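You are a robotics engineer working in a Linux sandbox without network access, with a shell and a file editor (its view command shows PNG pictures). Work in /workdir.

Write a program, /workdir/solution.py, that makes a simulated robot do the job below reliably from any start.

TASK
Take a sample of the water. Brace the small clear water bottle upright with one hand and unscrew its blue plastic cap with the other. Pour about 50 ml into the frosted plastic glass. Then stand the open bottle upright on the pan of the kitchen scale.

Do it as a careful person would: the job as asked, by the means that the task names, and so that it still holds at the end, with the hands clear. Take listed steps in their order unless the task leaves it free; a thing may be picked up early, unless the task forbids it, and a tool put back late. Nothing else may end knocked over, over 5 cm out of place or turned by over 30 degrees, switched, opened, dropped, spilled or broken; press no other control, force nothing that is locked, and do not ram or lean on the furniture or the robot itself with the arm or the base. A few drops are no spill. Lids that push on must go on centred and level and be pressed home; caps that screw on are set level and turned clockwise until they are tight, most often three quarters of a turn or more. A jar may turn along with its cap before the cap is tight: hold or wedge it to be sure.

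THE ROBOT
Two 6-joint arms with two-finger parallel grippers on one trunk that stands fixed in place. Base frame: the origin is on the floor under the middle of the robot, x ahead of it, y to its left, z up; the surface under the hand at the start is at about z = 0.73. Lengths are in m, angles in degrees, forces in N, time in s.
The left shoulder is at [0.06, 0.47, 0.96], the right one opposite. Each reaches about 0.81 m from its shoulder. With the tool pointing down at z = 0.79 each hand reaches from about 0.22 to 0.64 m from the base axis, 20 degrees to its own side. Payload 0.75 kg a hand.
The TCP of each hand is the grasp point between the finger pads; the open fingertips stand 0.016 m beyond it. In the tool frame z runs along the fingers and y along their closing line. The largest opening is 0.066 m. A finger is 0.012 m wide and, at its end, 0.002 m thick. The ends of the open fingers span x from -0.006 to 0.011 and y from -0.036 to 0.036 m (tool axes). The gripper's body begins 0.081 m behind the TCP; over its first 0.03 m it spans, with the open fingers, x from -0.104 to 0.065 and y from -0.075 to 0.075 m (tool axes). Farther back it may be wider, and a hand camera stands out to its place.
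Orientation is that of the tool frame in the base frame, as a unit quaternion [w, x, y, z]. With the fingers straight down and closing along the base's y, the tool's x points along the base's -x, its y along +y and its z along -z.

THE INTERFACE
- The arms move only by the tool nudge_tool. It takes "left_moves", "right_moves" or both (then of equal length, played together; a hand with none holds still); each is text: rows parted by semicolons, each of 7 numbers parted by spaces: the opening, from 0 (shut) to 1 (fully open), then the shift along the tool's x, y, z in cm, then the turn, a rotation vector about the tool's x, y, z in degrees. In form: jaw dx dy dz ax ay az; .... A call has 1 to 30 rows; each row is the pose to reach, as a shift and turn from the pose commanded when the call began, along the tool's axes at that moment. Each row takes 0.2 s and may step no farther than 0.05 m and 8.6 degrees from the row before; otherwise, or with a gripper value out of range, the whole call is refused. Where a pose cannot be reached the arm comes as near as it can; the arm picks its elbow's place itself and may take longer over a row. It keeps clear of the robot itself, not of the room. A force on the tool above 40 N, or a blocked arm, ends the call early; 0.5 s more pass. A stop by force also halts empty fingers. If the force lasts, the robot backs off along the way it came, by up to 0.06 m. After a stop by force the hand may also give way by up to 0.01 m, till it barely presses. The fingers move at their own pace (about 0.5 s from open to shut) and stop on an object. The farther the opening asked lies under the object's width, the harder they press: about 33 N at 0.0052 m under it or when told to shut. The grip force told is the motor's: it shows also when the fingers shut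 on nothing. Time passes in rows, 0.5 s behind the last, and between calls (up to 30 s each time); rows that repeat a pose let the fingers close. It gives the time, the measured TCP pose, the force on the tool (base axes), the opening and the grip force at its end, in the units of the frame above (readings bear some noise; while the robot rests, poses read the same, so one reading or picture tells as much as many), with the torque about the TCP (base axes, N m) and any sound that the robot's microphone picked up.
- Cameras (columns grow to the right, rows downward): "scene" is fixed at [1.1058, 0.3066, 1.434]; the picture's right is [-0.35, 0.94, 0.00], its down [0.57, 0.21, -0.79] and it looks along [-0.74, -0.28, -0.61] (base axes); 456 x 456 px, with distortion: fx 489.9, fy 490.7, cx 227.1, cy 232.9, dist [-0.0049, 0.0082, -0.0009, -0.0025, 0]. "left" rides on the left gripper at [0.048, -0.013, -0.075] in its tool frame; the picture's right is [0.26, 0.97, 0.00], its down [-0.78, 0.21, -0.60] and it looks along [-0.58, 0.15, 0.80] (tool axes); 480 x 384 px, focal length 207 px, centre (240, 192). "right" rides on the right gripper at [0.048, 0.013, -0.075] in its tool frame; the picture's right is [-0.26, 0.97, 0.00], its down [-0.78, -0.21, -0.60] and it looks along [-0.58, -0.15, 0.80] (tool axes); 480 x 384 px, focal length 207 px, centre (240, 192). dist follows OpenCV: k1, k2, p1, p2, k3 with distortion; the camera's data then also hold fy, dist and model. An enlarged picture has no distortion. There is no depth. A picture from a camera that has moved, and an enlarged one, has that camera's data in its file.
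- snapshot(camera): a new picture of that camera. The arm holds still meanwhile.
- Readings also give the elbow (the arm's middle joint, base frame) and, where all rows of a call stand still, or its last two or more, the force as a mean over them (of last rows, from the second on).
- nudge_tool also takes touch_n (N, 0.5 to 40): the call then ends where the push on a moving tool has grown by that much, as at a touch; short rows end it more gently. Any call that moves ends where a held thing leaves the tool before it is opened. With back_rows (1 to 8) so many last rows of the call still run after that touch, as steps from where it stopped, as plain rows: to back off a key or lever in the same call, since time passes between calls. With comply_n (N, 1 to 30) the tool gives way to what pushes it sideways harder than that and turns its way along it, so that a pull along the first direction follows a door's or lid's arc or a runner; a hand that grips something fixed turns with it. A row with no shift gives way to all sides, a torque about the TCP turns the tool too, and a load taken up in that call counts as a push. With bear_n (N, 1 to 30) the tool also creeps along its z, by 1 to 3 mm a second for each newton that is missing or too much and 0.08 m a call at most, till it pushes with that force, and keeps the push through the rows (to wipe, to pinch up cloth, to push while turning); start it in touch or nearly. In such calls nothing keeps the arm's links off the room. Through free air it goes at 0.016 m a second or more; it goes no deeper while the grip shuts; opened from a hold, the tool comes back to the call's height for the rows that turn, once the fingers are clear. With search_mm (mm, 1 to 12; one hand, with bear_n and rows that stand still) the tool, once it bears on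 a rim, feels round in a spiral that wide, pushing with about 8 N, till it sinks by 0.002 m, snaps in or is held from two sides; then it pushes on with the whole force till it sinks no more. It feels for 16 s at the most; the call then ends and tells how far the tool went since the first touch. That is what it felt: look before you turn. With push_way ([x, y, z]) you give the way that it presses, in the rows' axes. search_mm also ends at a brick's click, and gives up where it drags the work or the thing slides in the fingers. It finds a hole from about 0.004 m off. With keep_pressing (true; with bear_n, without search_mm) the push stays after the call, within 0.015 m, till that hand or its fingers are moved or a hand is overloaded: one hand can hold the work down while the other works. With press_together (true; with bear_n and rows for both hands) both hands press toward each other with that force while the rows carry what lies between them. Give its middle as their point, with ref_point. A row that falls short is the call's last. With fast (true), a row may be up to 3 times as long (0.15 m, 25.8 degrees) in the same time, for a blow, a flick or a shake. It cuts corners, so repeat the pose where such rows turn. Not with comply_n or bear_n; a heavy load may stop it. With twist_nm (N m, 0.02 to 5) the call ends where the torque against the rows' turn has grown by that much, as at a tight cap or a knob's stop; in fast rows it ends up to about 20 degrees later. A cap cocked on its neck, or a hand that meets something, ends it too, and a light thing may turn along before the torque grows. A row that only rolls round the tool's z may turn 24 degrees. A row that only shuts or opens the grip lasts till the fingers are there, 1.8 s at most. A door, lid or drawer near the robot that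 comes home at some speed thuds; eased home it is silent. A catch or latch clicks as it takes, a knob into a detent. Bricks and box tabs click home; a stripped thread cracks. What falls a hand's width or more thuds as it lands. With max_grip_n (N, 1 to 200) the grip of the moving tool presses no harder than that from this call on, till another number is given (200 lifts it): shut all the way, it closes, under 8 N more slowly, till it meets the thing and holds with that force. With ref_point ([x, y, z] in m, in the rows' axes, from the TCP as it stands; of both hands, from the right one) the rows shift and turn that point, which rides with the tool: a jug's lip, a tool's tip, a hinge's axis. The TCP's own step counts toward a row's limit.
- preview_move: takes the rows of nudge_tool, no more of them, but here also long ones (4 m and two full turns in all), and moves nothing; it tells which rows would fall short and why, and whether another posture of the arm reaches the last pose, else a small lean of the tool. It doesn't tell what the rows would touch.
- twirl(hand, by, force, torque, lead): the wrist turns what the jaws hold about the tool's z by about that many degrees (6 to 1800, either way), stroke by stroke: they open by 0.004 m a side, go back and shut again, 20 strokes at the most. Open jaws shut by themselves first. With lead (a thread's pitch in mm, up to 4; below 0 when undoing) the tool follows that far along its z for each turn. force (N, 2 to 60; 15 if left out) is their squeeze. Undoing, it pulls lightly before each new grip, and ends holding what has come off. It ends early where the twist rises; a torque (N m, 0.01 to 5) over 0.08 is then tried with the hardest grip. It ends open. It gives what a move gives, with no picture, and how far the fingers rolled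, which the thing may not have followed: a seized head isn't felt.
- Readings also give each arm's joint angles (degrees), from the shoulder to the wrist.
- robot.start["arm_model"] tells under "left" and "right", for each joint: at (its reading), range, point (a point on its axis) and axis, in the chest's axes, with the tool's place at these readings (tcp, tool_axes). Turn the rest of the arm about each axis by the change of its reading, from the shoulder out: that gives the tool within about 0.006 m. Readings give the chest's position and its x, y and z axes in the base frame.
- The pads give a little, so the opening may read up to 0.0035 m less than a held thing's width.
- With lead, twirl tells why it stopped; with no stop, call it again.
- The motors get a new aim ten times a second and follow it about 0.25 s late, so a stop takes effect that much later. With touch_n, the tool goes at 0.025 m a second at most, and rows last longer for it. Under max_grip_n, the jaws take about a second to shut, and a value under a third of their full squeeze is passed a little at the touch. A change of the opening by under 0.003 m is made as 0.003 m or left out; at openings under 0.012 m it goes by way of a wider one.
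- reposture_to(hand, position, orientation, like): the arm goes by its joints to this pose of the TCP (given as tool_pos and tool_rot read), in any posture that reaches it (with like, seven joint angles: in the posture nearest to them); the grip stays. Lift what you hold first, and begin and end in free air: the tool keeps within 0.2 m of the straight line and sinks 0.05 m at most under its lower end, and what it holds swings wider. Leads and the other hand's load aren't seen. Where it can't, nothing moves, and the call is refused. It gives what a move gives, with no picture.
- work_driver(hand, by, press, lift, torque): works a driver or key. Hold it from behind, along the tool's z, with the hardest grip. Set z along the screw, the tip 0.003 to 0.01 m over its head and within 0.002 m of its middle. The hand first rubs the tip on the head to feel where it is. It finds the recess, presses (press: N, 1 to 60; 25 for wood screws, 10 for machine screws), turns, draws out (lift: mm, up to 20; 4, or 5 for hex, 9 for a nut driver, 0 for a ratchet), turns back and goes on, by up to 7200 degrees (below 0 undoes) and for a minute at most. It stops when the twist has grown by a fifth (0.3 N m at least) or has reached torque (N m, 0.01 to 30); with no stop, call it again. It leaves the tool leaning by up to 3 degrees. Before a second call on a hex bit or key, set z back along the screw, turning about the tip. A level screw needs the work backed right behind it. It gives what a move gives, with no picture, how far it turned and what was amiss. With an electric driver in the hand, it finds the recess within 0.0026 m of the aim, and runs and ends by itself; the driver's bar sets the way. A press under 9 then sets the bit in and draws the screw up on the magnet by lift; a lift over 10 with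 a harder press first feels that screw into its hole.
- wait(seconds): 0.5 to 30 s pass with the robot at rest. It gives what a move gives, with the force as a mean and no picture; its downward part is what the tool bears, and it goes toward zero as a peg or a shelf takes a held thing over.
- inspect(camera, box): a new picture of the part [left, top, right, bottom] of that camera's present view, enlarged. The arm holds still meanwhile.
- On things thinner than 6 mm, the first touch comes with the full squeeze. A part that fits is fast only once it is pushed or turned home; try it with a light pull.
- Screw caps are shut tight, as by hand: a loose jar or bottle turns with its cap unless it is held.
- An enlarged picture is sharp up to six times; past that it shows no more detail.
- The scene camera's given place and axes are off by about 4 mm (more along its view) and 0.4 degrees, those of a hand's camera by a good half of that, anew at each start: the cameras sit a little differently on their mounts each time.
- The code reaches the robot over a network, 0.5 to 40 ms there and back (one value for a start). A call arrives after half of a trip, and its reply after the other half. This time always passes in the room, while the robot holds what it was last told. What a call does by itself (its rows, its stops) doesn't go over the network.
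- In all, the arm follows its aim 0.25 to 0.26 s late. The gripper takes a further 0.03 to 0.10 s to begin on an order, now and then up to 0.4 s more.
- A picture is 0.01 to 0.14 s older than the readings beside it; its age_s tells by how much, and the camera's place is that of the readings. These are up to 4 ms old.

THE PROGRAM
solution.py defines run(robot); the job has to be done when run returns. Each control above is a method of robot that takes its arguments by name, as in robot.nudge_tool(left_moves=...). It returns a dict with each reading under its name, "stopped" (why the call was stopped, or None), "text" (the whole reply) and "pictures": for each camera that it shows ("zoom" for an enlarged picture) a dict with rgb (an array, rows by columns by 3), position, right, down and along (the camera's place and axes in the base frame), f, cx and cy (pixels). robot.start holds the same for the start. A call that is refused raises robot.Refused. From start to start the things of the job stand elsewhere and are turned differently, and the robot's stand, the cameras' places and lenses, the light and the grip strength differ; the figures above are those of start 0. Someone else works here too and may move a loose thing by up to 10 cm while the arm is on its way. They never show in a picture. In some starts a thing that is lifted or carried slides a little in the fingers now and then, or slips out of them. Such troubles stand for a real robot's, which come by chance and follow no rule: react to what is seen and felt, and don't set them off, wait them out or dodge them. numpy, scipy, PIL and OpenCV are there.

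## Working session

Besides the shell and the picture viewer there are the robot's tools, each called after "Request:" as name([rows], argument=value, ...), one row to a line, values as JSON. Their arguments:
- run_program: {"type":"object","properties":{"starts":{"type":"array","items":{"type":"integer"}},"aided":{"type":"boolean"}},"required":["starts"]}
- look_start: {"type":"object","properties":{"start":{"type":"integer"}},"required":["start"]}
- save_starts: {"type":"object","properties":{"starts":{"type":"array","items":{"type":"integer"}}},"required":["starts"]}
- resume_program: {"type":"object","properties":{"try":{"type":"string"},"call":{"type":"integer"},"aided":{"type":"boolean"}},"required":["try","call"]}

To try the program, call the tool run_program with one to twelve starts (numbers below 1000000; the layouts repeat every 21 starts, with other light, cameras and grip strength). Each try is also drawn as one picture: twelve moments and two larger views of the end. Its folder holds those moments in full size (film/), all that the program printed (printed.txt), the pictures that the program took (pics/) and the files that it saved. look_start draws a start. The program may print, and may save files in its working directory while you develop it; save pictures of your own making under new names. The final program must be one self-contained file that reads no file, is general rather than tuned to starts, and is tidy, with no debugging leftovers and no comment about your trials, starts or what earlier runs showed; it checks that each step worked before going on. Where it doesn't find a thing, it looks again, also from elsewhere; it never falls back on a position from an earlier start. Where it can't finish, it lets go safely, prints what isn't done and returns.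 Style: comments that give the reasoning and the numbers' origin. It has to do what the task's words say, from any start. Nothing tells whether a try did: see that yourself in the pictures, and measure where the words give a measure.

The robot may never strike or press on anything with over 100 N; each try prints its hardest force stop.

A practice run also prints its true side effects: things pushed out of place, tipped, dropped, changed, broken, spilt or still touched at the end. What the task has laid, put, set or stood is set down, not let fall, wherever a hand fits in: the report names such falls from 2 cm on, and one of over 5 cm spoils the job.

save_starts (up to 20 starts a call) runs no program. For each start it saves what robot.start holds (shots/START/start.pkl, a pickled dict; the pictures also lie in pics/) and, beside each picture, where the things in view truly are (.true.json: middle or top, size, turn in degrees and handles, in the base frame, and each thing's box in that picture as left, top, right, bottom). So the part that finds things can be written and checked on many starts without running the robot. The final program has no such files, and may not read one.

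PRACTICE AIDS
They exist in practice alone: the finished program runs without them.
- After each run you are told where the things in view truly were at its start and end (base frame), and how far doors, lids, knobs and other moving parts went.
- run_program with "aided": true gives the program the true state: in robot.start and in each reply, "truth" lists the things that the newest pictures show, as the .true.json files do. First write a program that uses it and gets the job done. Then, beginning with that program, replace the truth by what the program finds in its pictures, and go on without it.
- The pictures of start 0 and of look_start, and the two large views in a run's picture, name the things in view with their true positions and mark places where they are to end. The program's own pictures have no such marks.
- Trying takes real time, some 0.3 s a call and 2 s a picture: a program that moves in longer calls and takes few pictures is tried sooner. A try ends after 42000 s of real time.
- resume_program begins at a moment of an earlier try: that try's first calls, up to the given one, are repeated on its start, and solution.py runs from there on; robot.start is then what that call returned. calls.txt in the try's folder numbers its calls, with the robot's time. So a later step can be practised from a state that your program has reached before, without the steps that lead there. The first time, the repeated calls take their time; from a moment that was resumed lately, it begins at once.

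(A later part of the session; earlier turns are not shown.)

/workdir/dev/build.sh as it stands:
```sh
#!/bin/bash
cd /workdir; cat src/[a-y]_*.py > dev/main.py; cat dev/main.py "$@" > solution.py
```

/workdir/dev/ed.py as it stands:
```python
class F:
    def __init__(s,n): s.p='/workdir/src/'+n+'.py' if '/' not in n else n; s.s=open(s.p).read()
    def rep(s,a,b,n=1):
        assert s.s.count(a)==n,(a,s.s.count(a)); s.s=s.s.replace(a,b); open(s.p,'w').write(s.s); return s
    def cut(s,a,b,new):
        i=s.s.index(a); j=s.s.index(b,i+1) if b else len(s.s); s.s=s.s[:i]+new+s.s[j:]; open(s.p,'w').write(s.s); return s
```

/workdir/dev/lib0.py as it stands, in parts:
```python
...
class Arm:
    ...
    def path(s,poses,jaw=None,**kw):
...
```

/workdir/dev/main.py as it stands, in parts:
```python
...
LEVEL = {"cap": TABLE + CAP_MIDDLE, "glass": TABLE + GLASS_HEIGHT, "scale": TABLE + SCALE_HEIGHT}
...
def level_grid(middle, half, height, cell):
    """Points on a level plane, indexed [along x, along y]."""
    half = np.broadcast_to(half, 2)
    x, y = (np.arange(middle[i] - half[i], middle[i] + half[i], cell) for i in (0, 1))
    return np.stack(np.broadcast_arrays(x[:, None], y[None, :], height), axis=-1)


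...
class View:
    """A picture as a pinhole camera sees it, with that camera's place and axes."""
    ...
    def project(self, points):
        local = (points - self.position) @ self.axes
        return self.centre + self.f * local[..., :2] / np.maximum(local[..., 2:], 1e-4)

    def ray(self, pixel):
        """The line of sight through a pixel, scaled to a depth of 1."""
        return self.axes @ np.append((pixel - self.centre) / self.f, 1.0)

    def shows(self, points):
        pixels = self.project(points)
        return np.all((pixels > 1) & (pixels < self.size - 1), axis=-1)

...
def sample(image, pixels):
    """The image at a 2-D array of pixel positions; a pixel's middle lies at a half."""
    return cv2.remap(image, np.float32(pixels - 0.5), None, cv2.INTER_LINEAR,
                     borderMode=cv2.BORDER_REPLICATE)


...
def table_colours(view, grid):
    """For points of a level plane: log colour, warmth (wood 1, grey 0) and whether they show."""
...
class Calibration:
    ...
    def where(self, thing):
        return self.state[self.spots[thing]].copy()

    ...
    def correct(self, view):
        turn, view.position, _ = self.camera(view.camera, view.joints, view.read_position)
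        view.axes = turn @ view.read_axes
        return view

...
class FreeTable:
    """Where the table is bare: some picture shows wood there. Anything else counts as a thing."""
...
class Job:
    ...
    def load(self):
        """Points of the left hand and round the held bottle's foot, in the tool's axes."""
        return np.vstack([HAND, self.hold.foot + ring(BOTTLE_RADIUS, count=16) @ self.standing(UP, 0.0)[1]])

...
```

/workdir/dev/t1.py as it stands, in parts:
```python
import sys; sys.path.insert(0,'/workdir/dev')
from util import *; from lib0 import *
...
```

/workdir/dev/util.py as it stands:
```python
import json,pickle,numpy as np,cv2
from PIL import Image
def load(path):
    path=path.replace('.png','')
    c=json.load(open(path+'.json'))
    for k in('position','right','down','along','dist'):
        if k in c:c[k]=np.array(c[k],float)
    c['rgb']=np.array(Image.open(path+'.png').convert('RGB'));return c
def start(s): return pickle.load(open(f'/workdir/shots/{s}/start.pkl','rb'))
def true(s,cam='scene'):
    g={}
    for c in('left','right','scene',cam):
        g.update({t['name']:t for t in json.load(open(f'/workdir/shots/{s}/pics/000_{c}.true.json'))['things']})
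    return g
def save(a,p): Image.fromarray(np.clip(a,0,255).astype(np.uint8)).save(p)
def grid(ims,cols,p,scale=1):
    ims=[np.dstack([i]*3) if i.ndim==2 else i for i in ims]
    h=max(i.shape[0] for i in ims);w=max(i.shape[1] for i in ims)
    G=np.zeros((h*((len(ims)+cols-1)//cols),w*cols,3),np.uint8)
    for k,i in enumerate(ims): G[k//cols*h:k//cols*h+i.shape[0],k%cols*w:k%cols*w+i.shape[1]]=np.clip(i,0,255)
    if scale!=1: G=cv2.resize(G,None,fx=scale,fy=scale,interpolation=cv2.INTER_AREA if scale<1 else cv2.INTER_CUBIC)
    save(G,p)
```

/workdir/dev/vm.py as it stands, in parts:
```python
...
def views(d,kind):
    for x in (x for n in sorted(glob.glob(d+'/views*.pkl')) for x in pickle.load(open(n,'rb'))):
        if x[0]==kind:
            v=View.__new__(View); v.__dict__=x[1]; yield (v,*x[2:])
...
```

```bash
cd /workdir && for s in 220 210; do echo == $s; grep -n -B4 -A3 "RAISE" runs/050_start$s/log.txt | cut -c1-170 | head -24; grep -n -A14 ">> lay_cap" runs/050_start$s/log.txt | cut -c1-190 | sed 's/dq.*gap/gap/' | head -34; done
python - <<'EOF'
import pickle,numpy as np,cv2
d=pickle.load(open('/workdir/runs/050_start210/plan.pkl','rb')); print(d['plan'])
cube=np.array([.535,.46])
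for k,p in enumerate(d['pts']):
    h=np.linalg.norm(p[:,:2]-cube,axis=1); near=h<0.035
    if near.any(): print(k*5,'lowest over cube',round(p[near,2].min()-.73,3),'idx',np.where(near)[0][np.argmin(p[near,2])],'of',len(p), 'lowest',round(p[:,2].min()-.73,3))
g=d['grid']; im=np.dstack([np.uint8(np.clip(d['tall']*2500,0,255))]*3); im[d['tall']==0]=(0,0,200)
im=cv2.resize(im,None,fx=8,fy=8,interpolation=cv2.INTER_NEAREST)
for c in ([.535,.46],[.605,.345],[.635,.405],[.73,.262],[.501,.269]):
    i=((np.array(c)-g[0,0,:2])/.01+.5)*8; cv2.circle(im,(int(i[1]),int(i[0])),18,(0,255,255),1)
cv2.imwrite('/tmp/c.png',im)
EOF
```

```text
== 220
72-#74 t=84.1 << take_cap True bottle None None None @ None
73-#75 t=85.4   r.move at [343.  13. 943.] off [0.2 1.1 0.4] dq [ 0.1  0.3 -0.7 -0.1  0.5 -0.2] sag [ 0.  -1.7 -0.4  0.2 -0.1  0.1] gap 0.0308 F [0.2, 1.9, -8.2] q [60. 3
74-#75 t=85.4   r.settle at [343.  13. 943.] off [0.2 1.1 0.4] dq [ 0.1  0.3 -0.7 -0.1  0.5 -0.2] sag [ 0.  -1.7 -0.4  0.2 -0.1  0.1] gap 0.0308 F [0.2, 1.9, -8.2] q [60.
75-   TEXT 76 ['stopped in row 1 (right hand): the held thing left the tool; the commanded pose is now the measured one']
76:   RAISE move the right arm stopped: stopped in row 1 (right hand): the held thing left the tool; the commanded pose is now the measured one
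77-#77 t=87.1   r.swing at [344.  13. 946.] off [-0.2  0.2 -0.1] dq [ 0.   0.1 -0.1  0.   0.2  0.1] sag [ 0.  -1.7 -0.4  0.2 -0.1  0.1] gap 0.0 F [4.9, 7.9, 0.5] q [60. 3
78-#78 t=89.8   r.release at [344.  13. 946.] off [-0.2  0.2 -0.1] dq [ 0.   0.  -0.  -0.  -0.   0.1] sag [ 0.  -1.7 -0.4  0.2 -0.1  0.1] gap 0.0659 F [1.3, 2.4, 1.0] q [
79-#79 t=91.7   r.move at [ 343.   12. 1006.] off [-0.8 -0.3 -0.9] dq [-0.1 -0.1  0.4  0.4 -0.2 -0.2] sag [ 0.  -1.6 -0.6  0.2  0.1  0.3] gap 0.0659 F [-0.3, 0.3, -8.5] q
80:   RAISE move_bottle the right arm stopped: stopped in row 1 (right hand): the held thing left the tool; the commanded pose is now the measured one
81-#80 t=95.6   r.glide at [ 357. -416. 1058.] off [1.6 1.5 7.9] dq [ 0.2 -0.5 -1.   0.   0.3  0.1] sag [-0.1 -1.3  0.2  0.2 -0.2  0.2] gap 0.0659 F [13.7, 4.4, 3.7] q [ 
82-#80 t=95.6 >> locate cap (<<run_path>.Arm object at 0x7f8f7ebce490>,)
83-#81 t=95.7 sight scene cap True  miss 0.2 err [nan nan nan]
198:#172 t=222.3 >> lay_cap_down
199-#173 t=227.9   r.glide at [ 470. -250.  995.] off [-0.1  0.4  3.3] gap 0.0294 F [-16.6, -8.2, -5.2] q [29. 22. 72. 
200-#174 t=230.4   r.move at [ 469. -250.  770.] off [-0.6 -0.3  0.9] gap 0.0294 F [4.1, 1.2, 5.6] q [29. 38. 90. -1. 5
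201-#175 t=231.3   r.settle at [ 470. -250.  768.] off [-0.5 -0.1 -0.5] gap 0.0294 F [-14.7, -8.7, 3.4] q [29. 39. 90. 
202-#176 t=232.9   r.move at [ 471. -249.  751.] off [0.6 0.6 0.1] gap 0.0294 F [-12.0, -6.3, 7.0] q [29. 41. 89. -1. 5
203-#176 t=232.9   r.sink at [ 471. -249.  751.] off [0.6 0.6 0.1] gap 0.0294 F [-12.0, -6.3, 7.0] q [29. 41. 89. -1. 5
204-#177 t=234.6   r.release at [ 472. -248.  750.] off [ 2.1  2.1 -0.4] gap 0.0656 F [-1.7, 0.0, 4.2] q [29. 41. 90. -
205-#178 t=236.2   r.move at [ 469. -250.  762.] off [-0.8 -0.2 -6.2] gap 0.0656 F [13.0, 7.9, -9.0] q [29. 40. 90. -1.
206-#179 t=237.1   r.settle at [ 470. -251.  768.] off [-0.4 -0.7 -0.8] gap 0.0656 F [10.4, 6.4, -9.4] q [29. 39. 90. -
207-CAPFIT tool [ -0.  -18.7  11. ] over table 19.2 score 0.00 hand 19.2
208-CAPFIT tool [ 0.  18.7 11. ] over table 19.2 score 0.00 hand 19.2
209-#181 t=240.1   r.move at [ 472. -252. 1032.] off [ 2.2 -1.7  2.3] gap 0.0656 F [-0.1, 0.0, -8.5] q [29. 23. 64. -1.
210-#182 t=243.1   r.glide at [ 351. -417. 1054.] off [-3.9  1.3  3.6] gap 0.0656 F [13.5, 3.5, 5.8] q [ 11. -12. 104. 
211-#182 t=243.1 << lay_cap_down None bottle None None None @ None
212-#182 t=243.1 >> pour
== 210
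66-#63 t=77.9 << take_cap True bottle None None None @ None
67-#64 t=79.3   r.move at [ 477. -169.  936.] off [ 0.1 -1.6 -6. ] dq [-0.1  0.7 -0.1 -0.1  0.4 -0.1] sag [ 0.  -1.8 -0.3  0.1 -0.4 -0. ] gap 0.0296 F [-5.5, -3.3, -11.8]
68-#67 t=82.1   r.settle at [ 476. -167.  943.] off [-0.6 -0.3  0.8] dq [-0.1 -0.1  0.1  0.2  0.1 -0.4] sag [ 0.  -2.  -0.7 -0.  -0.2  0. ] gap 0.0296 F [-2.5, -0.3, -10.
69-   TEXT 68 ['stopped in row 10 (right hand): the held thing left the tool; the commanded pose is now the measured one']
70:   RAISE move the right arm stopped: stopped in row 10 (right hand): the held thing left the tool; the commanded pose is now the measured one
71-#69 t=86.0   r.swing at [398. -98. 948.] off [0.1 0.1 0.4] dq [ 0.  -0.1  0.2 -0.1 -0.2  0.1] sag [ 0.  -2.  -0.7 -0.  -0.2  0. ] gap 0.0 F [-5.1, -6.3, -8.0] q [47. 2
72-#70 t=87.9   r.release at [398. -98. 949.] off [0.6 0.5 1.5] dq [ 0.  -0.  -0.2 -0.1  0.   0.1] sag [ 0.  -2.  -0.7 -0.  -0.2  0. ] gap 0.0655 F [-2.0, -2.8, -5.5] q [
73-#71 t=89.7   r.move at [ 398.  -97. 1011.] off [-0.1  0.8  3.7] dq [ 0.1 -0.5  0.2  0.  -0.5  0.2] sag [ 0.  -1.6 -0.8 -0.   0.2  0. ] gap 0.0655 F [-1.4, -2.3, -9.3] 
74:   RAISE move_bottle the right arm stopped: stopped in row 10 (right hand): the held thing left the tool; the commanded pose is now the measured one
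75-#72 t=92.8   r.glide at [ 355. -419. 1058.] off [-0.1 -0.9  8.3] dq [-0.2 -1.  -0.6  0.1  0.3 -0.4] sag [ 0.2 -0.9 -0.3 -0.1 -0.   0.4] gap 0.0655 F [14.6, 3.8, 5.6] q
76-#72 t=92.8 >> locate cap (<<run_path>.Arm object at 0x7f0608fba490>,)
77-#73 t=93.0 sight scene cap True  miss 0.3 err [nan nan nan]
120:#109 t=148.2 >> lay_cap_down
121-#110 t=153.7   r.glide at [ 450. -310.  993.] off [0.4 0.5 1. ] gap 0.0293 F [18.6, 7.8, 3.7] q [21. 13. 87.  3. 80
122-#111 t=156.2   r.move at [ 450. -313.  770.] off [ 0.4 -3.2  1.2] gap 0.0293 F [4.1, 2.9, 5.6] q [ 21.  32. 104.   
123-#112 t=157.2   r.settle at [ 449. -311.  769.] off [-1.3 -0.7  0.3] gap 0.0293 F [-14.0, -6.4, 2.7] q [ 22.  32. 10
124-#113 t=158.7   r.move at [ 451. -309.  751.] off [1.3 0.6 0.5] gap 0.0293 F [-9.3, -4.1, 5.7] q [ 21.  34. 104.   2
125-#113 t=158.7   r.sink at [ 451. -309.  751.] off [1.3 0.6 0.5] gap 0.0293 F [-9.3, -4.1, 5.7] q [ 21.  34. 104.   2
126-#114 t=160.4   r.release at [ 452. -309.  751.] off [1.7 0.8 0.5] gap 0.0661 F [-9.6, -4.3, 4.0] q [ 21.  34. 103. 
127-#115 t=161.9   r.move at [ 450. -308.  766.] off [ 0.5  1.7 -2.3] gap 0.0661 F [11.9, 3.7, -9.4] q [ 21.  32. 103. 
128-#115 t=161.9   r.settle at [ 450. -308.  766.] off [ 0.5  1.7 -2.3] gap 0.0661 F [11.9, 3.7, -9.4] q [ 21.  32. 103
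129-CAPFIT tool [ -0.  -18.7  11. ] over table 17.6 score 0.00 hand 17.7
130-CAPFIT tool [ 0.  18.7 11. ] over table 17.7 score 0.00 hand 17.7
131-#117 t=164.9   r.move at [ 447. -309. 1033.] off [-3.1  0.7  2.8] gap 0.0661 F [-2.5, -1.0, -9.1] q [22. 11. 81.  2
132-#118 t=167.3   r.glide at [ 358. -418. 1053.] off [2.3 0.  3.3] gap 0.0661 F [13.6, 2.9, 5.9] q [  9. -12. 105.   3
133-#118 t=167.3 << lay_cap_down None bottle None None None @ None
134-#118 t=167.3 >> pour
(np.float64(-102.71083368547423), np.float64(-24.710833685474224), 0.033)
40 lowest over cube 0.069 idx 264 of 274 lowest 0.033
45 lowest over cube 0.067 idx 265 of 274 lowest 0.033
50 lowest over cube 0.061 idx 266 of 274 lowest 0.033
55 lowest over cube 0.037 idx 269 of 274 lowest 0.033
60 lowest over cube 0.033 idx 271 of 274 lowest 0.033
65 lowest over cube 0.033 idx 271 of 274 lowest 0.033
70 lowest over cube 0.033 idx 271 of 274 lowest 0.033
75 lowest over cube 0.04 idx 271 of 274 lowest 0.033
80 lowest over cube 0.048 idx 271 of 274 lowest 0.033
85 lowest over cube 0.056 idx 271 of 274 lowest 0.033
90 lowest over cube 0.073 idx 271 of 274 lowest 0.04
95 lowest over cube 0.09 idx 271 of 274 lowest 0.045
100 lowest over cube 0.107 idx 271 of 274 lowest 0.05
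```

View /tmp/c.png

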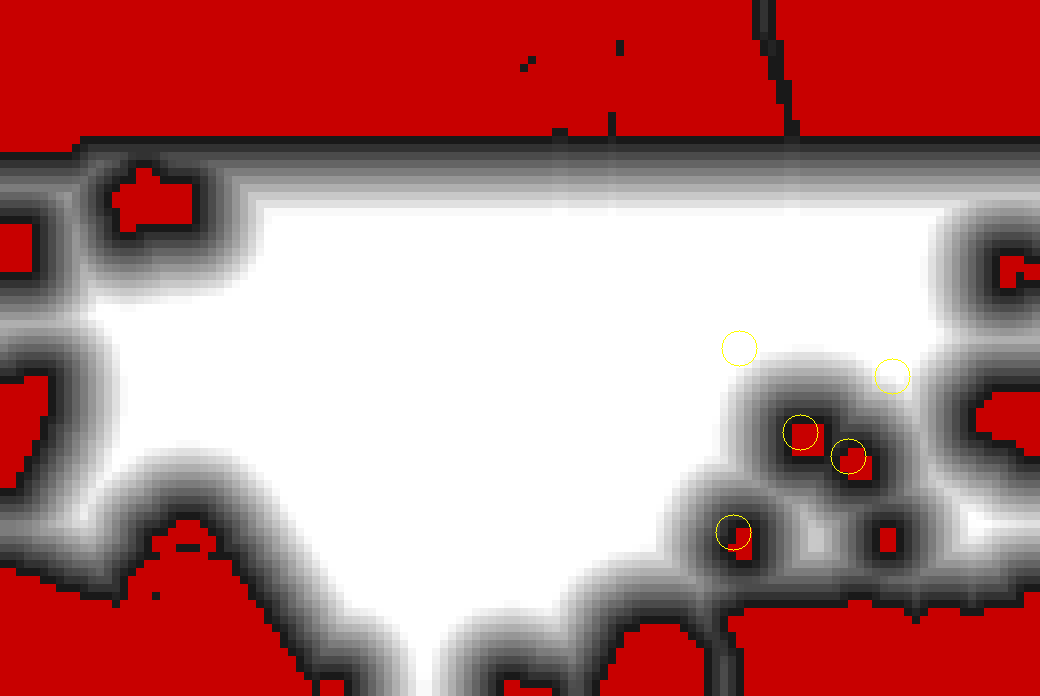

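```bash
cd /workdir && bash dev/build.sh && cat > /tmp/w.py <<'EOF'
import sys,json,glob,cv2,numpy as np
sys.path.insert(0,'/workdir/dev'); import main as m
from util import grid
d=sys.argv[1]; cube=np.array(eval(sys.argv[2]))
fs=[f for f in sorted(glob.glob(d+'/pics/*.json')) if 'zoom' not in f][:14]
G=m.level_grid(m.REACH_MIDDLE,m.REACH_HALF+.1,m.TABLE,.01)
out=[]
for f in fs:
    j=json.load(open(f)); j['rgb']=cv2.imread(f[:-5]+'.png')[...,::-1].copy(); v=m.View(j)
    if not v.shows(np.append(cube,.73)): continue
    logs,w,seen=m.table_colours(v,G); W=logs[...,0]-logs[...,2]; med=np.median(W[seen&(W>.3)])
    g=m.level_grid(cube,.09,m.TABLE,.001); L=m.sample(v.logs(),v.project(g)); rgb=m.sample(v.rgb,v.project(g))
    ww=(L[...,0]-L[...,2])/med
    c=np.zeros_like(rgb); c[(ww>.5)&(ww<1.45)]=(120,120,120); c[ww>=1.45]=(255,0,0)
    im=np.vstack([rgb,c]); im=cv2.resize(im,None,fx=1.5,fy=1.5); cv2.putText(im,f.split('/')[-1][:-5]+' %.2f m'%np.linalg.norm(v.position-np.append(cube,.73)),(3,15),0,.5,(0,0,255),2); out.append(im)
    print(f.split('/')[-1],'wood',round(med,2),'centre rgb',rgb[90,90],'w',ww[90,90].round(2),'max',ww.max().round(2))
grid(out,7,'/tmp/c.png',1.0)
EOF
python /tmp/w.py runs/050_start210 "[.535,.46]"
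```

```text
000_left.json wood 0.44 centre rgb [80 66 31] w 1.66 max 2.09
000_scene.json wood 0.47 centre rgb [98 80 30] w 2.22 max 2.87
007_left.json wood 0.45 centre rgb [163 137  45] w 2.66 max 2.71
011_scene.json wood 0.47 centre rgb [103  84  29] w 2.31 max 2.99
020_left.json wood 0.45 centre rgb [177 148  51] w 2.58 max 2.76
025_left.json wood 0.42 centre rgb [254 252 146] w 1.29 max 2.89
039_right.json wood 0.46 centre rgb [214 198 171] w 0.49 max 2.62
046_right.json wood 0.48 centre rgb [178 155 112] w 0.96 max 2.81
053_right.json wood 0.47 centre rgb [217 194 156] w 0.67 max 2.61
```

View /tmp/c.png

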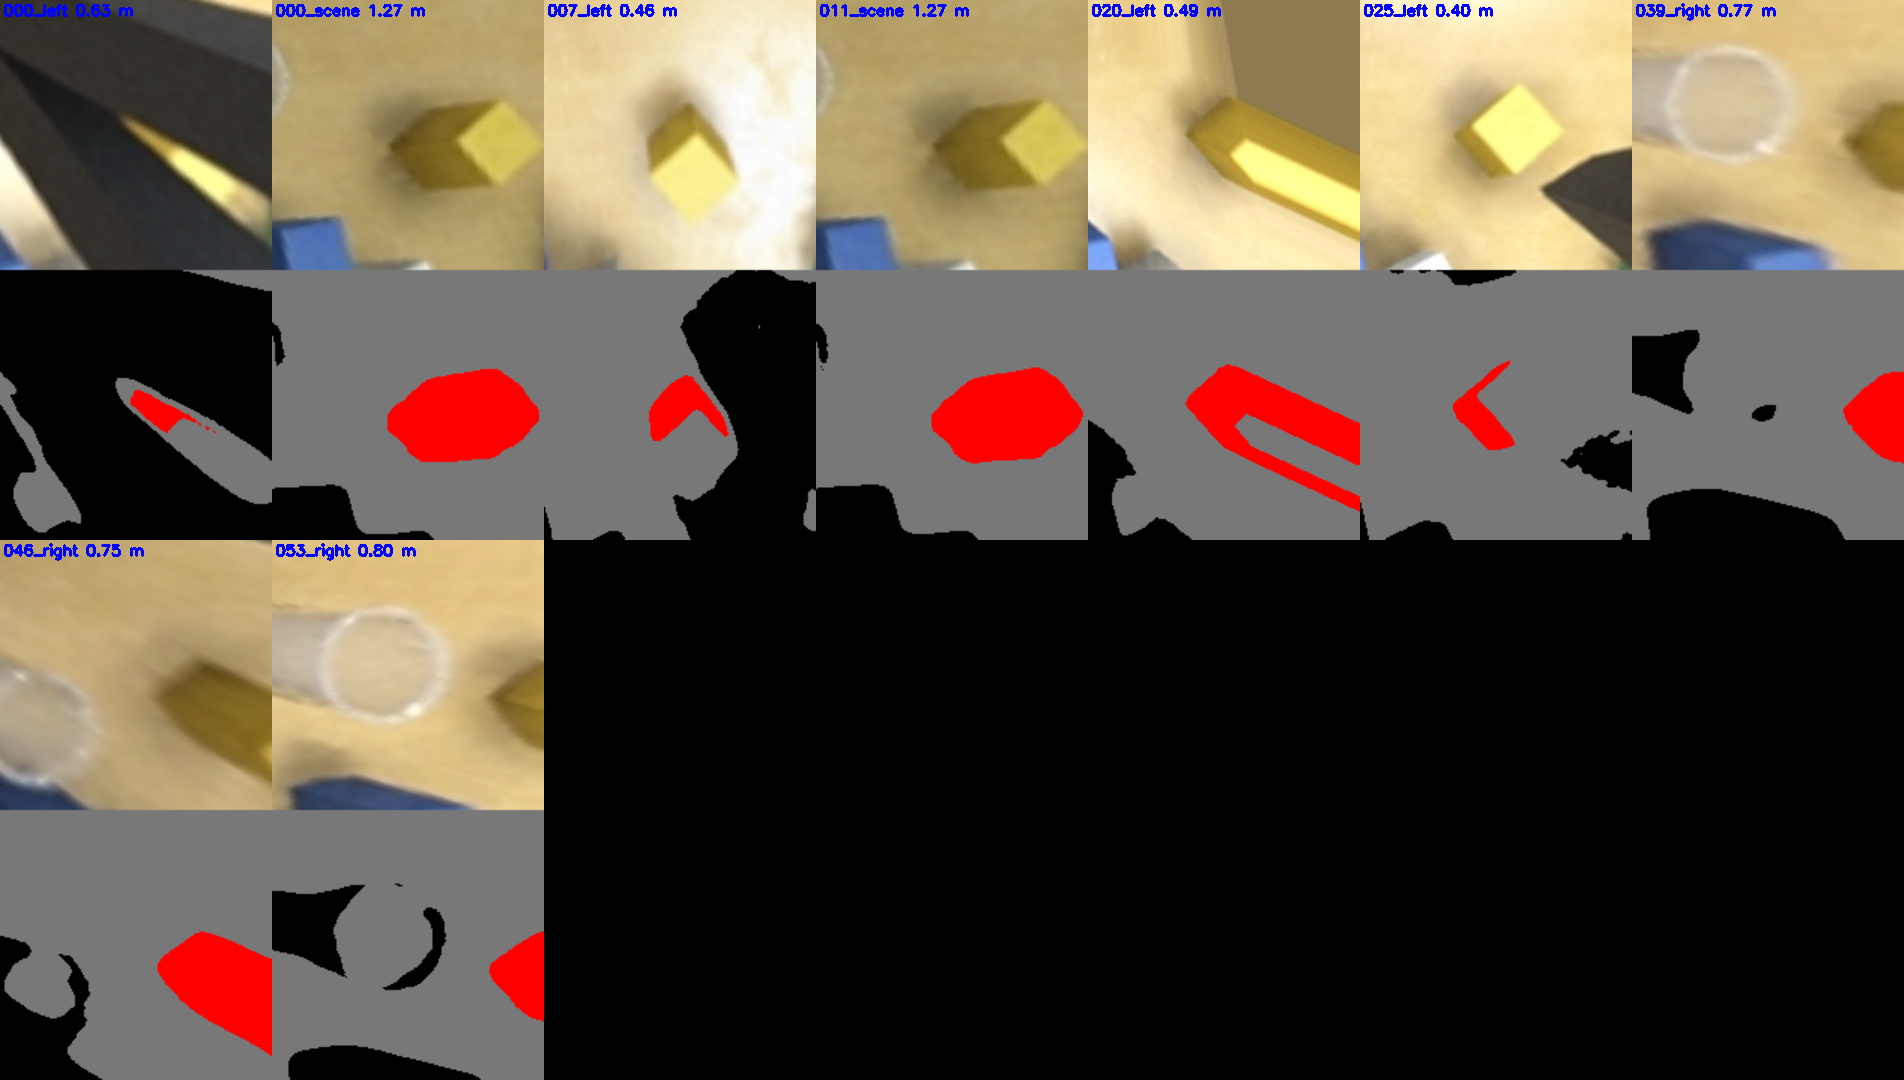

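```bash
cd /workdir && cat > /tmp/w2.py <<'EOF'
import sys,json,glob,cv2,numpy as np
sys.path.insert(0,'/workdir/dev'); import main as m
from util import grid
a=np.ones((9,9),np.uint8); a[3:6,3:6]=0
print('closing moves a hole from 4,4 to',np.argwhere(cv2.morphologyEx(a,cv2.MORPH_CLOSE,np.ones((2,2),np.uint8))==0).mean(0))
G=m.level_grid(m.REACH_MIDDLE,m.REACH_HALF+.1,m.TABLE,.01)
lost=[];tops=[];out=[]
for d in sorted(glob.glob('runs/04[345]_*')):
    fs=[f for f in sorted(glob.glob(d+'/pics/*.json')) if 'zoom' not in f][:12]
    for f in fs:
        try: j=json.load(open(f)); j['rgb']=cv2.imread(f[:-5]+'.png')[...,::-1].copy()
        except Exception: continue
        v=m.View(j); logs,w,seen=m.table_colours(v,G)
        near=np.linalg.norm(G-v.position,axis=-1)<(2 if 'scene' in f else .65)
        old=seen&near&(w>.5)&(w<1.45)
        if old.sum()<50: continue
        y=logs[...,1]-logs[...,2]; my=np.median(y[old]); lost.append([(y[old]>t*my).mean() for t in (1.3,1.4,1.45,1.5,1.6)])
        # lemon-yellow clipped blobs in the picture: red and green clipped alike
        rgb=v.rgb.astype(int); L=v.logs(); W=(logs[...,0]-logs[...,2]); mw=np.median(W[seen&(W>.3)])
        mask=cv2.morphologyEx(np.uint8((rgb[...,0]>240)&(rgb[...,0]-rgb[...,1]<14)&(rgb[...,1]-rgb[...,2]>45)),cv2.MORPH_OPEN,np.ones((5,5),np.uint8))
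        n,lab,st,ce=cv2.connectedComponentsWithStats(mask)
        for k in range(1,n):
            r=v.ray(ce[k]); p=v.position+r*(0.77-v.position[2])/r[2]
            if 'left' in f and st[k,4]>60 and .43<p[0]<.6 and .35<p[1]<.57 and np.linalg.norm(p-v.position)<.65:
                l=np.median(L[lab==k],axis=0); tops.append(((l[0]-l[2])/mw,(l[1]-l[2])/my,*np.median(rgb[lab==k],axis=0),st[k,4]))
lost=np.array(lost); print(len(lost),'views; wood lost at 1.3,1.4,1.45,1.5,1.6: mean',lost.mean(0).round(3),'max',lost.max(0).round(3))
tops=np.array(tops); np.set_printoptions(suppress=True,precision=2); print(len(tops),'tops; old rule lets through',(tops[:,0]<1.45).sum()); print(tops[np.argsort(tops[:,1])][:25])
EOF
python /tmp/w2.py
```

```text
closing moves a hole from 4,4 to [5. 5.]
395 views; wood lost at 1.3,1.4,1.45,1.5,1.6: mean [0.05  0.015 0.007 0.003 0.001] max [0.222 0.142 0.116 0.086 0.036]
4 tops; old rule lets through 4
[[  0.67   0.8  255.   245.   194.   653.  ]
 [  1.17   1.5  251.   240.   146.   238.  ]
 [  1.29   1.86 255.   254.   146.   446.  ]
 [  1.43   1.92 255.   255.   143.   245.  ]]
```

```bash
cd /workdir && python - <<'EOF'
import sys; sys.path.insert(0,'dev')
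from ed import F
F('e_bench').rep('''            _, warmth, seen = table_colours(bench.calibration.correct(view), self.grid)
''','''            logs, warmth, seen = table_colours(bench.calibration.correct(view), self.grid)
''').rep('''            bare |= seen & near & (warmth > 0.5) & (warmth < 1.45)  # yellow paint is twice as warm
''','''            wood = seen & near & (warmth > 0.5) & (warmth < 1.45)  # yellow paint is twice as warm
            if wood.any():  # where bright light clips the paint's red, its green still tells
                green = logs[..., 1] - logs[..., 2]
                bare |= wood & (green < 1.45 * np.median(green[wood]))
''').rep('''        bare = cv2.morphologyEx(np.uint8(bare), cv2.MORPH_CLOSE, np.ones((2, 2), np.uint8))
''','''        bare = np.uint8(~binary_opening(~bare, np.ones((2, 2))))  # a speck or seam of one cell is no thing
''')
F('a_head').rep("from scipy.ndimage import correlate1d, median_filter","from scipy.ndimage import binary_opening, correlate1d, median_filter")
EOF
cat >> dev/wrap.py <<'EOF'
_lcd=Job.lay_cap_down
def lcd(self):
    b=self.bench; pickle.dump(dict(views=[b.calibration.correct(v).__dict__ for v in b.overviews],where={t:b.where(t) for t in LEVEL}),open('overviews.pkl','wb')); return _lcd(self)
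Job.lay_cap_down=lcd
EOF
python - <<'EOF'
import numpy as np
from scipy.ndimage import binary_opening
a=np.ones((9,9),bool); a[3:6,3:6]=0; a[0,7]=0; a[7:,:2]=0
print(np.uint8(~binary_opening(~a,np.ones((2,2)))))
EOF
bash dev/build.sh dev/wrap.py && python -m py_compile solution.py && awk 'length>120' dev/main.py
```

```text
[[1 1 1 1 1 1 1 1 1]
 [1 1 1 1 1 1 1 1 1]
 [1 1 1 1 1 1 1 1 1]
 [1 1 1 0 0 0 1 1 1]
 [1 1 1 0 0 0 1 1 1]
 [1 1 1 0 0 0 1 1 1]
 [1 1 1 1 1 1 1 1 1]
 [0 0 1 1 1 1 1 1 1]
 [0 0 1 1 1 1 1 1 1]]
```

Request:
run_program(starts=[210,211,221,227,230,231,232,241])

```text
start 210: the program ran to its end; ended at 279 s after 305 calls; force stops 0; side effects: none; picture: runs/051_start210/film.png
truly, at the start (base frame, m): still water bottle middle [0.479, -0.165, 0.826], turned -103.0 degrees; frosted plastic glass middle [0.501, 0.269, 0.763], turned -34.0 degrees; kitchen scale pan top [0.66, 0.118, 0.748], turned 0.0 degrees; bottle cap middle [0.479, -0.165, 0.918], turned -103.0 degrees; plastic spoon middle [0.317, -0.446, 0.785], turned -149.0 degrees; large plastic mug middle [0.301, -0.439, 0.773], turned 120.0 degrees
truly, at the end (base frame, m): still water bottle middle [0.654, 0.123, 0.844], turned -40.0 degrees; frosted plastic glass middle [0.501, 0.269, 0.763], turned -34.0 degrees; kitchen scale pan top [0.66, 0.118, 0.748], turned 0.0 degrees; plastic spoon middle [0.317, -0.446, 0.785], turned -149.0 degrees; large plastic mug middle [0.301, -0.439, 0.773], turned 120.0 degrees; kitchen scale middle [0.66, 0.1, 0.739], turned 0.0 degrees; steel nail middle [0.358, -0.663, 0.835], turned -97.0 degrees; wooden cube middle [0.605, 0.345, 0.75], turned -78.0 degrees; wooden cube middle [0.73, 0.262, 0.75], turned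 -82.0 degrees; kitchen scale tare button middle [0.715, 0.014, 0.749], slid to -0.0 (shut 0.0, open 0.002); bottle cap middle [0.47, -0.287, 0.738], turned 50.0 degrees; steel nail middle [0.353, -0.707, 0.835], turned -97.0 degrees; wooden cube middle [0.635, 0.405, 0.75], turned -63.0 degrees; wooden cube middle [0.535, 0.46, 0.75], turned -49.0 degrees; polystyrene foam block middle [0.35, -0.752, 0.776], turned -97.0 degrees; funnel middle [0.9, 0.15, 0.792], turned -70.0 degrees
truly, parts that move: kitchen scale tare button slides from 0 (shut) to 2 (open) mm: -0 at the start, -0 to -0 on the way, -0 at the end; measuring tape hook slides from 0 (shut) to 45 (open) mm: -0 at the start, -0 to -0 on the way, -0 at the end
poured 46 ml
done

start 211: the program ran to its end; ended at 314 s after 337 calls; force stops 0; side effects: none; picture: runs/051_start211/film.png
truly, at the start (base frame, m): still water bottle middle [0.576, -0.134, 0.826], turned -165.0 degrees; frosted plastic glass middle [0.492, 0.242, 0.763], turned -125.0 degrees; kitchen scale pan top [0.66, 0.118, 0.748], turned 0.0 degrees; bottle cap middle [0.576, -0.134, 0.918], turned -165.0 degrees; plastic spoon middle [0.317, -0.446, 0.785], turned -149.0 degrees; large plastic mug middle [0.301, -0.439, 0.773], turned 120.0 degrees
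truly, at the end (base frame, m): still water bottle middle [0.661, 0.123, 0.844], turned -94.0 degrees; frosted plastic glass middle [0.492, 0.242, 0.763], turned -125.0 degrees; kitchen scale pan top [0.66, 0.118, 0.748], turned 0.0 degrees; plastic spoon middle [0.317, -0.446, 0.785], turned -149.0 degrees; large plastic mug middle [0.301, -0.439, 0.773], turned 120.0 degrees; kitchen scale middle [0.66, 0.1, 0.739], turned 0.0 degrees; steel nail middle [0.358, -0.663, 0.835], turned -97.0 degrees; wooden cube middle [0.605, 0.345, 0.75], turned -78.0 degrees; kitchen scale tare button middle [0.715, 0.014, 0.749], slid to -0.0 (shut 0.0, open 0.002); wooden cube middle [0.73, 0.262, 0.75], turned -82.0 degrees; steel nail middle [0.353, -0.707, 0.835], turned -97.0 degrees; bottle cap middle [0.516, -0.272, 0.738], turned -11.0 degrees; wooden cube middle [0.635, 0.405, 0.75], turned -63.0 degrees; wooden cube middle [0.535, 0.46, 0.75], turned -49.0 degrees; polystyrene foam block middle [0.35, -0.752, 0.776], turned -97.0 degrees; funnel middle [0.9, 0.15, 0.792], turned -70.0 degrees
truly, parts that move: tape lock slider slides from 0 (shut) to 7 (open) mm: 0 at the start, 0 to 0 on the way, 0 at the end; kitchen scale tare button slides from 0 (shut) to 2 (open) mm: -0 at the start, -0 to -0 on the way, -0 at the end; measuring tape hook slides from 0 (shut) to 45 (open) mm: -0 at the start, -0 to -0 on the way, -0 at the end
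taking the bottle anew: the bottle has slipped
poured 51 ml
done

start 221: the program ran to its end; ended at 270 s after 328 calls; force stops 0; side effects: none; picture: runs/051_start221/film.png
truly, at the start (base frame, m): still water bottle middle [0.342, -0.067, 0.826], turned 147.0 degrees; frosted plastic glass middle [0.441, 0.177, 0.763], turned -149.0 degrees; kitchen scale pan top [0.61, 0.068, 0.748], turned 0.0 degrees; bottle cap middle [0.342, -0.067, 0.918], turned 147.0 degrees; wooden cube middle [0.555, 0.295, 0.75], turned -78.0 degrees; plastic spoon middle [0.267, -0.496, 0.785], turned -149.0 degrees; kitchen scale middle [0.61, 0.05, 0.739], turned 0.0 degrees; wooden cube middle [0.585, 0.355, 0.75], turned -63.0 degrees; large plastic mug middle [0.251, -0.489, 0.773], turned 120.0 degrees
truly, at the end (base frame, m): still water bottle middle [0.628, 0.071, 0.844], turned -111.0 degrees; frosted plastic glass middle [0.441, 0.177, 0.763], turned -149.0 degrees; kitchen scale pan top [0.61, 0.068, 0.748], turned 0.0 degrees; plastic spoon middle [0.267, -0.496, 0.785], turned -149.0 degrees; large plastic mug middle [0.251, -0.489, 0.773], turned 120.0 degrees; kitchen scale middle [0.61, 0.05, 0.739], turned 0.0 degrees; kitchen scale tare button middle [0.665, -0.036, 0.749], slid to -0.0 (shut 0.0, open 0.002); wooden cube middle [0.68, 0.212, 0.75], turned -82.0 degrees; bottle cap middle [0.437, -0.247, 0.738], turned -72.0 degrees; funnel middle [0.85, 0.1, 0.792], turned -70.0 degrees
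truly, parts that move: kitchen scale tare button slides from 0 (shut) to 2 (open) mm: -0 at the start, -0 to -0 on the way, -0 at the end; measuring tape hook slides from 0 (shut) to 45 (open) mm: -0 at the start, -0 to -0 on the way, -0 at the end
taking the bottle anew: the bottle has slipped
poured 52 ml
done

start 227: the program ran to its end; ended at 221 s after 282 calls; force stops 0; side effects: none; picture: runs/051_start227/film.png
truly, at the start (base frame, m): still water bottle middle [0.339, -0.116, 0.826], turned 38.0 degrees; frosted plastic glass middle [0.455, 0.156, 0.763], turned 36.0 degrees; kitchen scale pan top [0.61, 0.068, 0.748], turned 0.0 degrees; bottle cap middle [0.339, -0.116, 0.918], turned 38.0 degrees; wooden cube middle [0.555, 0.295, 0.75], turned -78.0 degrees; kitchen scale middle [0.61, 0.05, 0.739], turned 0.0 degrees; plastic spoon middle [0.267, -0.496, 0.785], turned -149.0 degrees; wooden cube middle [0.485, 0.41, 0.75], turned -49.0 degrees
truly, at the end (base frame, m): still water bottle middle [0.611, 0.071, 0.844], turned 65.0 degrees; frosted plastic glass middle [0.455, 0.156, 0.763], turned 36.0 degrees; kitchen scale pan top [0.61, 0.068, 0.748], turned 0.0 degrees; plastic spoon middle [0.267, -0.496, 0.785], turned -149.0 degrees; large plastic mug middle [0.251, -0.49, 0.773], turned 120.0 degrees; kitchen scale middle [0.61, 0.05, 0.739], turned 0.0 degrees; bottle cap middle [0.387, -0.315, 0.738], turned 178.0 degrees; kitchen scale tare button middle [0.665, -0.036, 0.749], slid to -0.0 (shut 0.0, open 0.002); funnel middle [0.85, 0.1, 0.792], turned -70.0 degrees; sorting tray middle [0.83, 0.31, 0.745], turned -87.0 degrees
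truly, parts that move: kitchen scale tare button slides from 0 (shut) to 2 (open) mm: -0 at the start, -0 to -0 on the way, -0 at the end; measuring tape hook slides from 0 (shut) to 45 (open) mm: -0 at the start, -0 to -0 on the way, -0 at the end
poured 50 ml
done

start 230: the program ran to its end; ended at 259 s after 327 calls; force stops 0; side effects: none; picture: runs/051_start230/film.png
truly, at the start (base frame, m): still water bottle middle [0.458, -0.02, 0.826], turned -60.0 degrees; frosted plastic glass middle [0.462, 0.113, 0.763], turned -155.0 degrees; kitchen scale pan top [0.66, 0.118, 0.748], turned 0.0 degrees; bottle cap middle [0.458, -0.02, 0.918], turned -60.0 degrees; plastic spoon middle [0.317, -0.446, 0.785], turned -149.0 degrees; large plastic mug middle [0.301, -0.439, 0.773], turned 120.0 degrees
truly, at the end (base frame, m): still water bottle middle [0.659, 0.115, 0.844], turned -18.0 degrees; frosted plastic glass middle [0.462, 0.113, 0.763], turned -155.0 degrees; kitchen scale pan top [0.66, 0.118, 0.748], turned 0.0 degrees; plastic spoon middle [0.317, -0.446, 0.785], turned -149.0 degrees; large plastic mug middle [0.301, -0.439, 0.773], turned 120.0 degrees; kitchen scale middle [0.66, 0.1, 0.739], turned 0.0 degrees; steel nail middle [0.358, -0.663, 0.835], turned -97.0 degrees; wooden cube middle [0.605, 0.345, 0.75], turned -78.0 degrees; wooden cube middle [0.73, 0.262, 0.75], turned -82.0 degrees; bottle cap middle [0.41, -0.271, 0.738], turned 81.0 degrees; steel nail middle [0.353, -0.707, 0.835], turned -97.0 degrees; kitchen scale tare button middle [0.715, 0.014, 0.749], slid to -0.0 (shut 0.0, open 0.002); steel nail middle [0.345, -0.753, 0.835], turned -97.0 degrees; polystyrene foam block middle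 [0.35, -0.752, 0.776], turned -97.0 degrees; funnel middle [0.9, 0.15, 0.792], turned -70.0 degrees; steel nail middle [0.341, -0.8, 0.835], turned -97.0 degrees
truly, parts that move: kitchen scale tare button slides from 0 (shut) to 2 (open) mm: -0 at the start, -0 to -0 on the way, -0 at the end; tape lock slider slides from 0 (shut) to 7 (open) mm: 0 at the start, 0 to 0 on the way, 0 at the end; measuring tape hook slides from 0 (shut) to 45 (open) mm: -0 at the start, -0 to -0 on the way, -0 at the end
poured 53 ml
done

start 231: the program ran to its end; ended at 262 s after 290 calls; force stops 0; side effects: none; picture: runs/051_start231/film.png
truly, at the start (base frame, m): still water bottle middle [0.479, -0.165, 0.826], turned -103.0 degrees; frosted plastic glass middle [0.501, 0.269, 0.763], turned -34.0 degrees; kitchen scale pan top [0.66, 0.118, 0.748], turned 0.0 degrees; bottle cap middle [0.479, -0.165, 0.918], turned -103.0 degrees; plastic spoon middle [0.317, -0.446, 0.785], turned -149.0 degrees; large plastic mug middle [0.301, -0.439, 0.773], turned 120.0 degrees; kitchen scale middle [0.66, 0.1, 0.739], turned 0.0 degrees; wooden cube middle [0.605, 0.345, 0.75], turned -78.0 degrees
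truly, at the end (base frame, m): still water bottle middle [0.658, 0.121, 0.844], turned -44.0 degrees; frosted plastic glass middle [0.501, 0.269, 0.763], turned -34.0 degrees; kitchen scale pan top [0.66, 0.118, 0.748], turned 0.0 degrees; plastic spoon middle [0.317, -0.446, 0.785], turned -149.0 degrees; large plastic mug middle [0.301, -0.439, 0.773], turned 120.0 degrees; kitchen scale middle [0.66, 0.1, 0.739], turned 0.0 degrees; steel nail middle [0.358, -0.663, 0.835], turned -97.0 degrees; wooden cube middle [0.73, 0.262, 0.75], turned -82.0 degrees; bottle cap middle [0.456, -0.293, 0.738], turned 48.0 degrees; steel nail middle [0.353, -0.707, 0.835], turned -97.0 degrees; kitchen scale tare button middle [0.715, 0.014, 0.749], slid to -0.0 (shut 0.0, open 0.002); polystyrene foam block middle [0.35, -0.752, 0.776], turned -97.0 degrees; funnel middle [0.9, 0.15, 0.792], turned -70.0 degrees; tape lock slider middle [0.519, -0.697, 0.747], slid to 0.0 (shut 0.0, open 0.007); tape measure middle [0.551, -0.678, 0.747], turned -143.0 degrees
truly, parts that move: measuring tape hook slides from 0 (shut) to 45 (open) mm: -0 at the start, -0 to -0 on the way, -0 at the end; kitchen scale tare button slides from 0 (shut) to 2 (open) mm: -0 at the start, -0 to -0 on the way, -0 at the end; tape lock slider slides from 0 (shut) to 7 (open) mm: 0 at the start, 0 to 0 on the way, 0 at the end
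poured 54 ml
done

start 232: the program ran to its end; ended at 270 s after 325 calls; force stops 0; side effects: none; picture: runs/051_start232/film.png
truly, at the start (base frame, m): still water bottle middle [0.576, -0.134, 0.826], turned -165.0 degrees; frosted plastic glass middle [0.492, 0.242, 0.763], turned -125.0 degrees; kitchen scale pan top [0.66, 0.118, 0.748], turned 0.0 degrees; steel nail middle [0.345, -0.753, 0.835], turned -97.0 degrees; steel nail middle [0.357, -0.664, 0.835], turned -97.0 degrees; steel nail middle [0.34, -0.8, 0.835], turned -97.0 degrees; steel nail middle [0.335, -0.847, 0.835], turned -97.0 degrees; polystyrene foam block middle [0.349, -0.752, 0.776], turned -97.0 degrees; tape lock slider middle [0.519, -0.698, 0.747], slid to 0.0 (shut 0.0, open 0.007); bottle cap middle [0.576, -0.134, 0.918], turned -165.0 degrees; plastic spoon middle [0.317, -0.446, 0.785], turned -149.0 degrees; tape measure middle [0.551, -0.679, 0.747], turned -143.0 degrees; large plastic mug middle [0.301, -0.44, 0.773], turned 120.0 degrees; wrist strap middle [0.592, -0.75, 0.736]; yellow tape marker middle [0.558, -0.873, 0.73], turned -101.0 degrees; kitchen scale middle [0.66, 0.1, 0.739], turned 0.0 degrees
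truly, at the end (base frame, m): still water bottle middle [0.658, 0.123, 0.844], turned -90.0 degrees; frosted plastic glass middle [0.492, 0.242, 0.763], turned -125.0 degrees; kitchen scale pan top [0.66, 0.118, 0.748], turned 0.0 degrees; plastic spoon middle [0.317, -0.446, 0.785], turned -149.0 degrees; large plastic mug middle [0.301, -0.44, 0.773], turned 120.0 degrees; kitchen scale middle [0.66, 0.1, 0.739], turned 0.0 degrees; steel nail middle [0.357, -0.664, 0.835], turned -97.0 degrees; bottle cap middle [0.415, -0.313, 0.738], turned -12.0 degrees; wooden cube middle [0.73, 0.262, 0.75], turned -82.0 degrees; kitchen scale tare button middle [0.715, 0.014, 0.749], slid to -0.0 (shut 0.0, open 0.002); steel nail middle [0.353, -0.708, 0.835], turned -97.0 degrees; polystyrene foam block middle [0.349, -0.752, 0.776], turned -97.0 degrees; tape lock slider middle [0.519, -0.698, 0.747], slid to 0.0 (shut 0.0, open 0.007); tape measure middle [0.551, -0.679, 0.747], turned -143.0 degrees; funnel middle [0.9, 0.15, 0.792], turned -70.0 degrees
truly, parts that move: tape lock slider slides from 0 (shut) to 7 (open) mm: 0 at the start, 0 to 0 on the way, 0 at the end; measuring tape hook slides from 0 (shut) to 45 (open) mm: -0 at the start, -0 to -0 on the way, -0 at the end; kitchen scale tare button slides from 0 (shut) to 2 (open) mm: -0 at the start, -0 to -0 on the way, -0 at the end
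poured 50 ml
done

start 241: the program ran to its end; ended at 275 s after 331 calls; force stops 0; side effects: none; picture: runs/051_start241/film.png
truly, at the start (base frame, m): still water bottle middle [0.335, 0.016, 0.826], turned -153.0 degrees; frosted plastic glass middle [0.353, 0.18, 0.763], turned 109.0 degrees; kitchen scale pan top [0.61, 0.118, 0.748], turned 0.0 degrees; bottle cap middle [0.335, 0.016, 0.918], turned -153.0 degrees; wooden cube middle [0.555, 0.345, 0.75], turned -78.0 degrees; wooden cube middle [0.485, 0.46, 0.75], turned -49.0 degrees; kitchen scale middle [0.61, 0.1, 0.739], turned 0.0 degrees; wooden cube middle [0.585, 0.405, 0.75], turned -63.0 degrees; wooden cube middle [0.68, 0.262, 0.75], turned -82.0 degrees; kitchen scale tare button middle [0.665, 0.014, 0.749], slid to -0.0 (shut 0.0, open 0.002)
truly, at the end (base frame, m): still water bottle middle [0.606, 0.112, 0.844], turned -122.0 degrees; frosted plastic glass middle [0.353, 0.18, 0.763], turned 109.0 degrees; kitchen scale pan top [0.61, 0.118, 0.748], turned 0.0 degrees; plastic spoon middle [0.267, -0.446, 0.785], turned -149.0 degrees; large plastic mug middle [0.251, -0.44, 0.773], turned 120.0 degrees; kitchen scale middle [0.61, 0.1, 0.739], turned 0.0 degrees; wooden cube middle [0.555, 0.345, 0.75], turned -78.0 degrees; steel nail middle [0.307, -0.664, 0.835], turned -97.0 degrees; wooden cube middle [0.68, 0.262, 0.75], turned -82.0 degrees; bottle cap middle [0.316, -0.269, 0.738], turned -14.0 degrees; steel nail middle [0.303, -0.708, 0.835], turned -97.0 degrees; wooden cube middle [0.585, 0.405, 0.75], turned -63.0 degrees; kitchen scale tare button middle [0.665, 0.014, 0.749], slid to -0.0 (shut 0.0, open 0.002); wooden cube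 middle [0.485, 0.46, 0.75], turned -49.0 degrees; wooden cube middle [0.69, 0.452, 0.75], turned -112.0 degrees; tape measure middle [0.501, -0.679, 0.747], turned -143.0 degrees
truly, parts that move: kitchen scale tare button slides from 0 (shut) to 2 (open) mm: -0 at the start, -0 to -0 on the way, -0 at the end; tape lock slider slides from 0 (shut) to 7 (open) mm: 0 at the start, 0 to 0 on the way, 0 at the end; measuring tape hook slides from 0 (shut) to 45 (open) mm: -0 at the start, -0 to -0 on the way, -0 at the end
poured 52 ml
done
```

```bash
cd /workdir && cat > /tmp/w3.py <<'EOF'
import sys,glob,pickle,types,cv2,numpy as np
sys.path.insert(0,'/workdir/dev'); import main as m
from util import grid
out=[]
for d in sorted(glob.glob('runs/051_*')):
    o=pickle.load(open(d+'/overviews.pkl','rb')); views=[]
    for x in o['views']:
        v=m.View.__new__(m.View); v.__dict__=x; views.append(v)
    b=types.SimpleNamespace(where=lambda t:o['where'][t],overviews=views,calibration=types.SimpleNamespace(correct=lambda v:v))
    t=m.FreeTable(b); off=np.round((o['where']['scale'][:2]-[.61,.068])/.05)*.05
    im=np.dstack([np.uint8(np.clip(t.to_tall*2500,0,255))]*3); im[t.to_tall==0]=(200,0,0)
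    im=cv2.resize(im,None,fx=8,fy=8,interpolation=cv2.INTER_NEAREST)
    for c in ([.485,.41],[.555,.295],[.585,.355],[.68,.212],[.69,.402]):
        i=((np.array(c)+off-t.grid[0,0,:2])/.01+.5)*8; cv2.circle(im,(int(i[1]),int(i[0])),18,(0,255,0),2)
    im=im[100:,560:].copy(); cv2.putText(im,d[14:],(5,70),0,.8,(0,0,255),2); out.append(im)
    p=pickle.load(open(d+'/plan.pkl','rb')); pts=np.vstack(p['pts'][6:19])
    print(d[14:],'floor',p['plan'][2],'lowest over each cube',[round(float(np.min(pts[np.linalg.norm(pts[:,:2]-c-off,axis=1)<.032,2],initial=1)-.73),3) for c in ([.485,.41],[.555,.295],[.585,.355],[.68,.212])])
grid(out,4,'/tmp/c.png',.9)
EOF
python /tmp/w3.py; grep -h CAPFIT runs/051_*/log.txt | awk '{print $(NF-2)}' | tr '\n' ' '; python dev/last.py runs/051_*
```

```text
210 floor 0.033 lowest over each cube [0.27, 0.27, 0.27, 0.27]
211 floor 0.033 lowest over each cube [0.27, 0.27, 0.27, 0.27]
221 floor 0.033 lowest over each cube [0.27, 0.27, 0.27, 0.27]
227 floor 0.033 lowest over each cube [0.27, 0.27, 0.27, 0.27]
230 floor 0.033 lowest over each cube [0.27, 0.27, 0.27, 0.27]
231 floor 0.033 lowest over each cube [0.27, 0.27, 0.27, 0.27]
232 floor 0.033 lowest over each cube [0.27, 0.27, 0.27, 0.27]
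241 floor 0.033 lowest over each cube [0.27, 0.27, 0.27, 0.27]
0.00 0.00 0.00 0.00 0.00 0.00 0.00 0.00 0.00 0.00 0.00 0.00 0.00 0.00 0.00 0.00 
```

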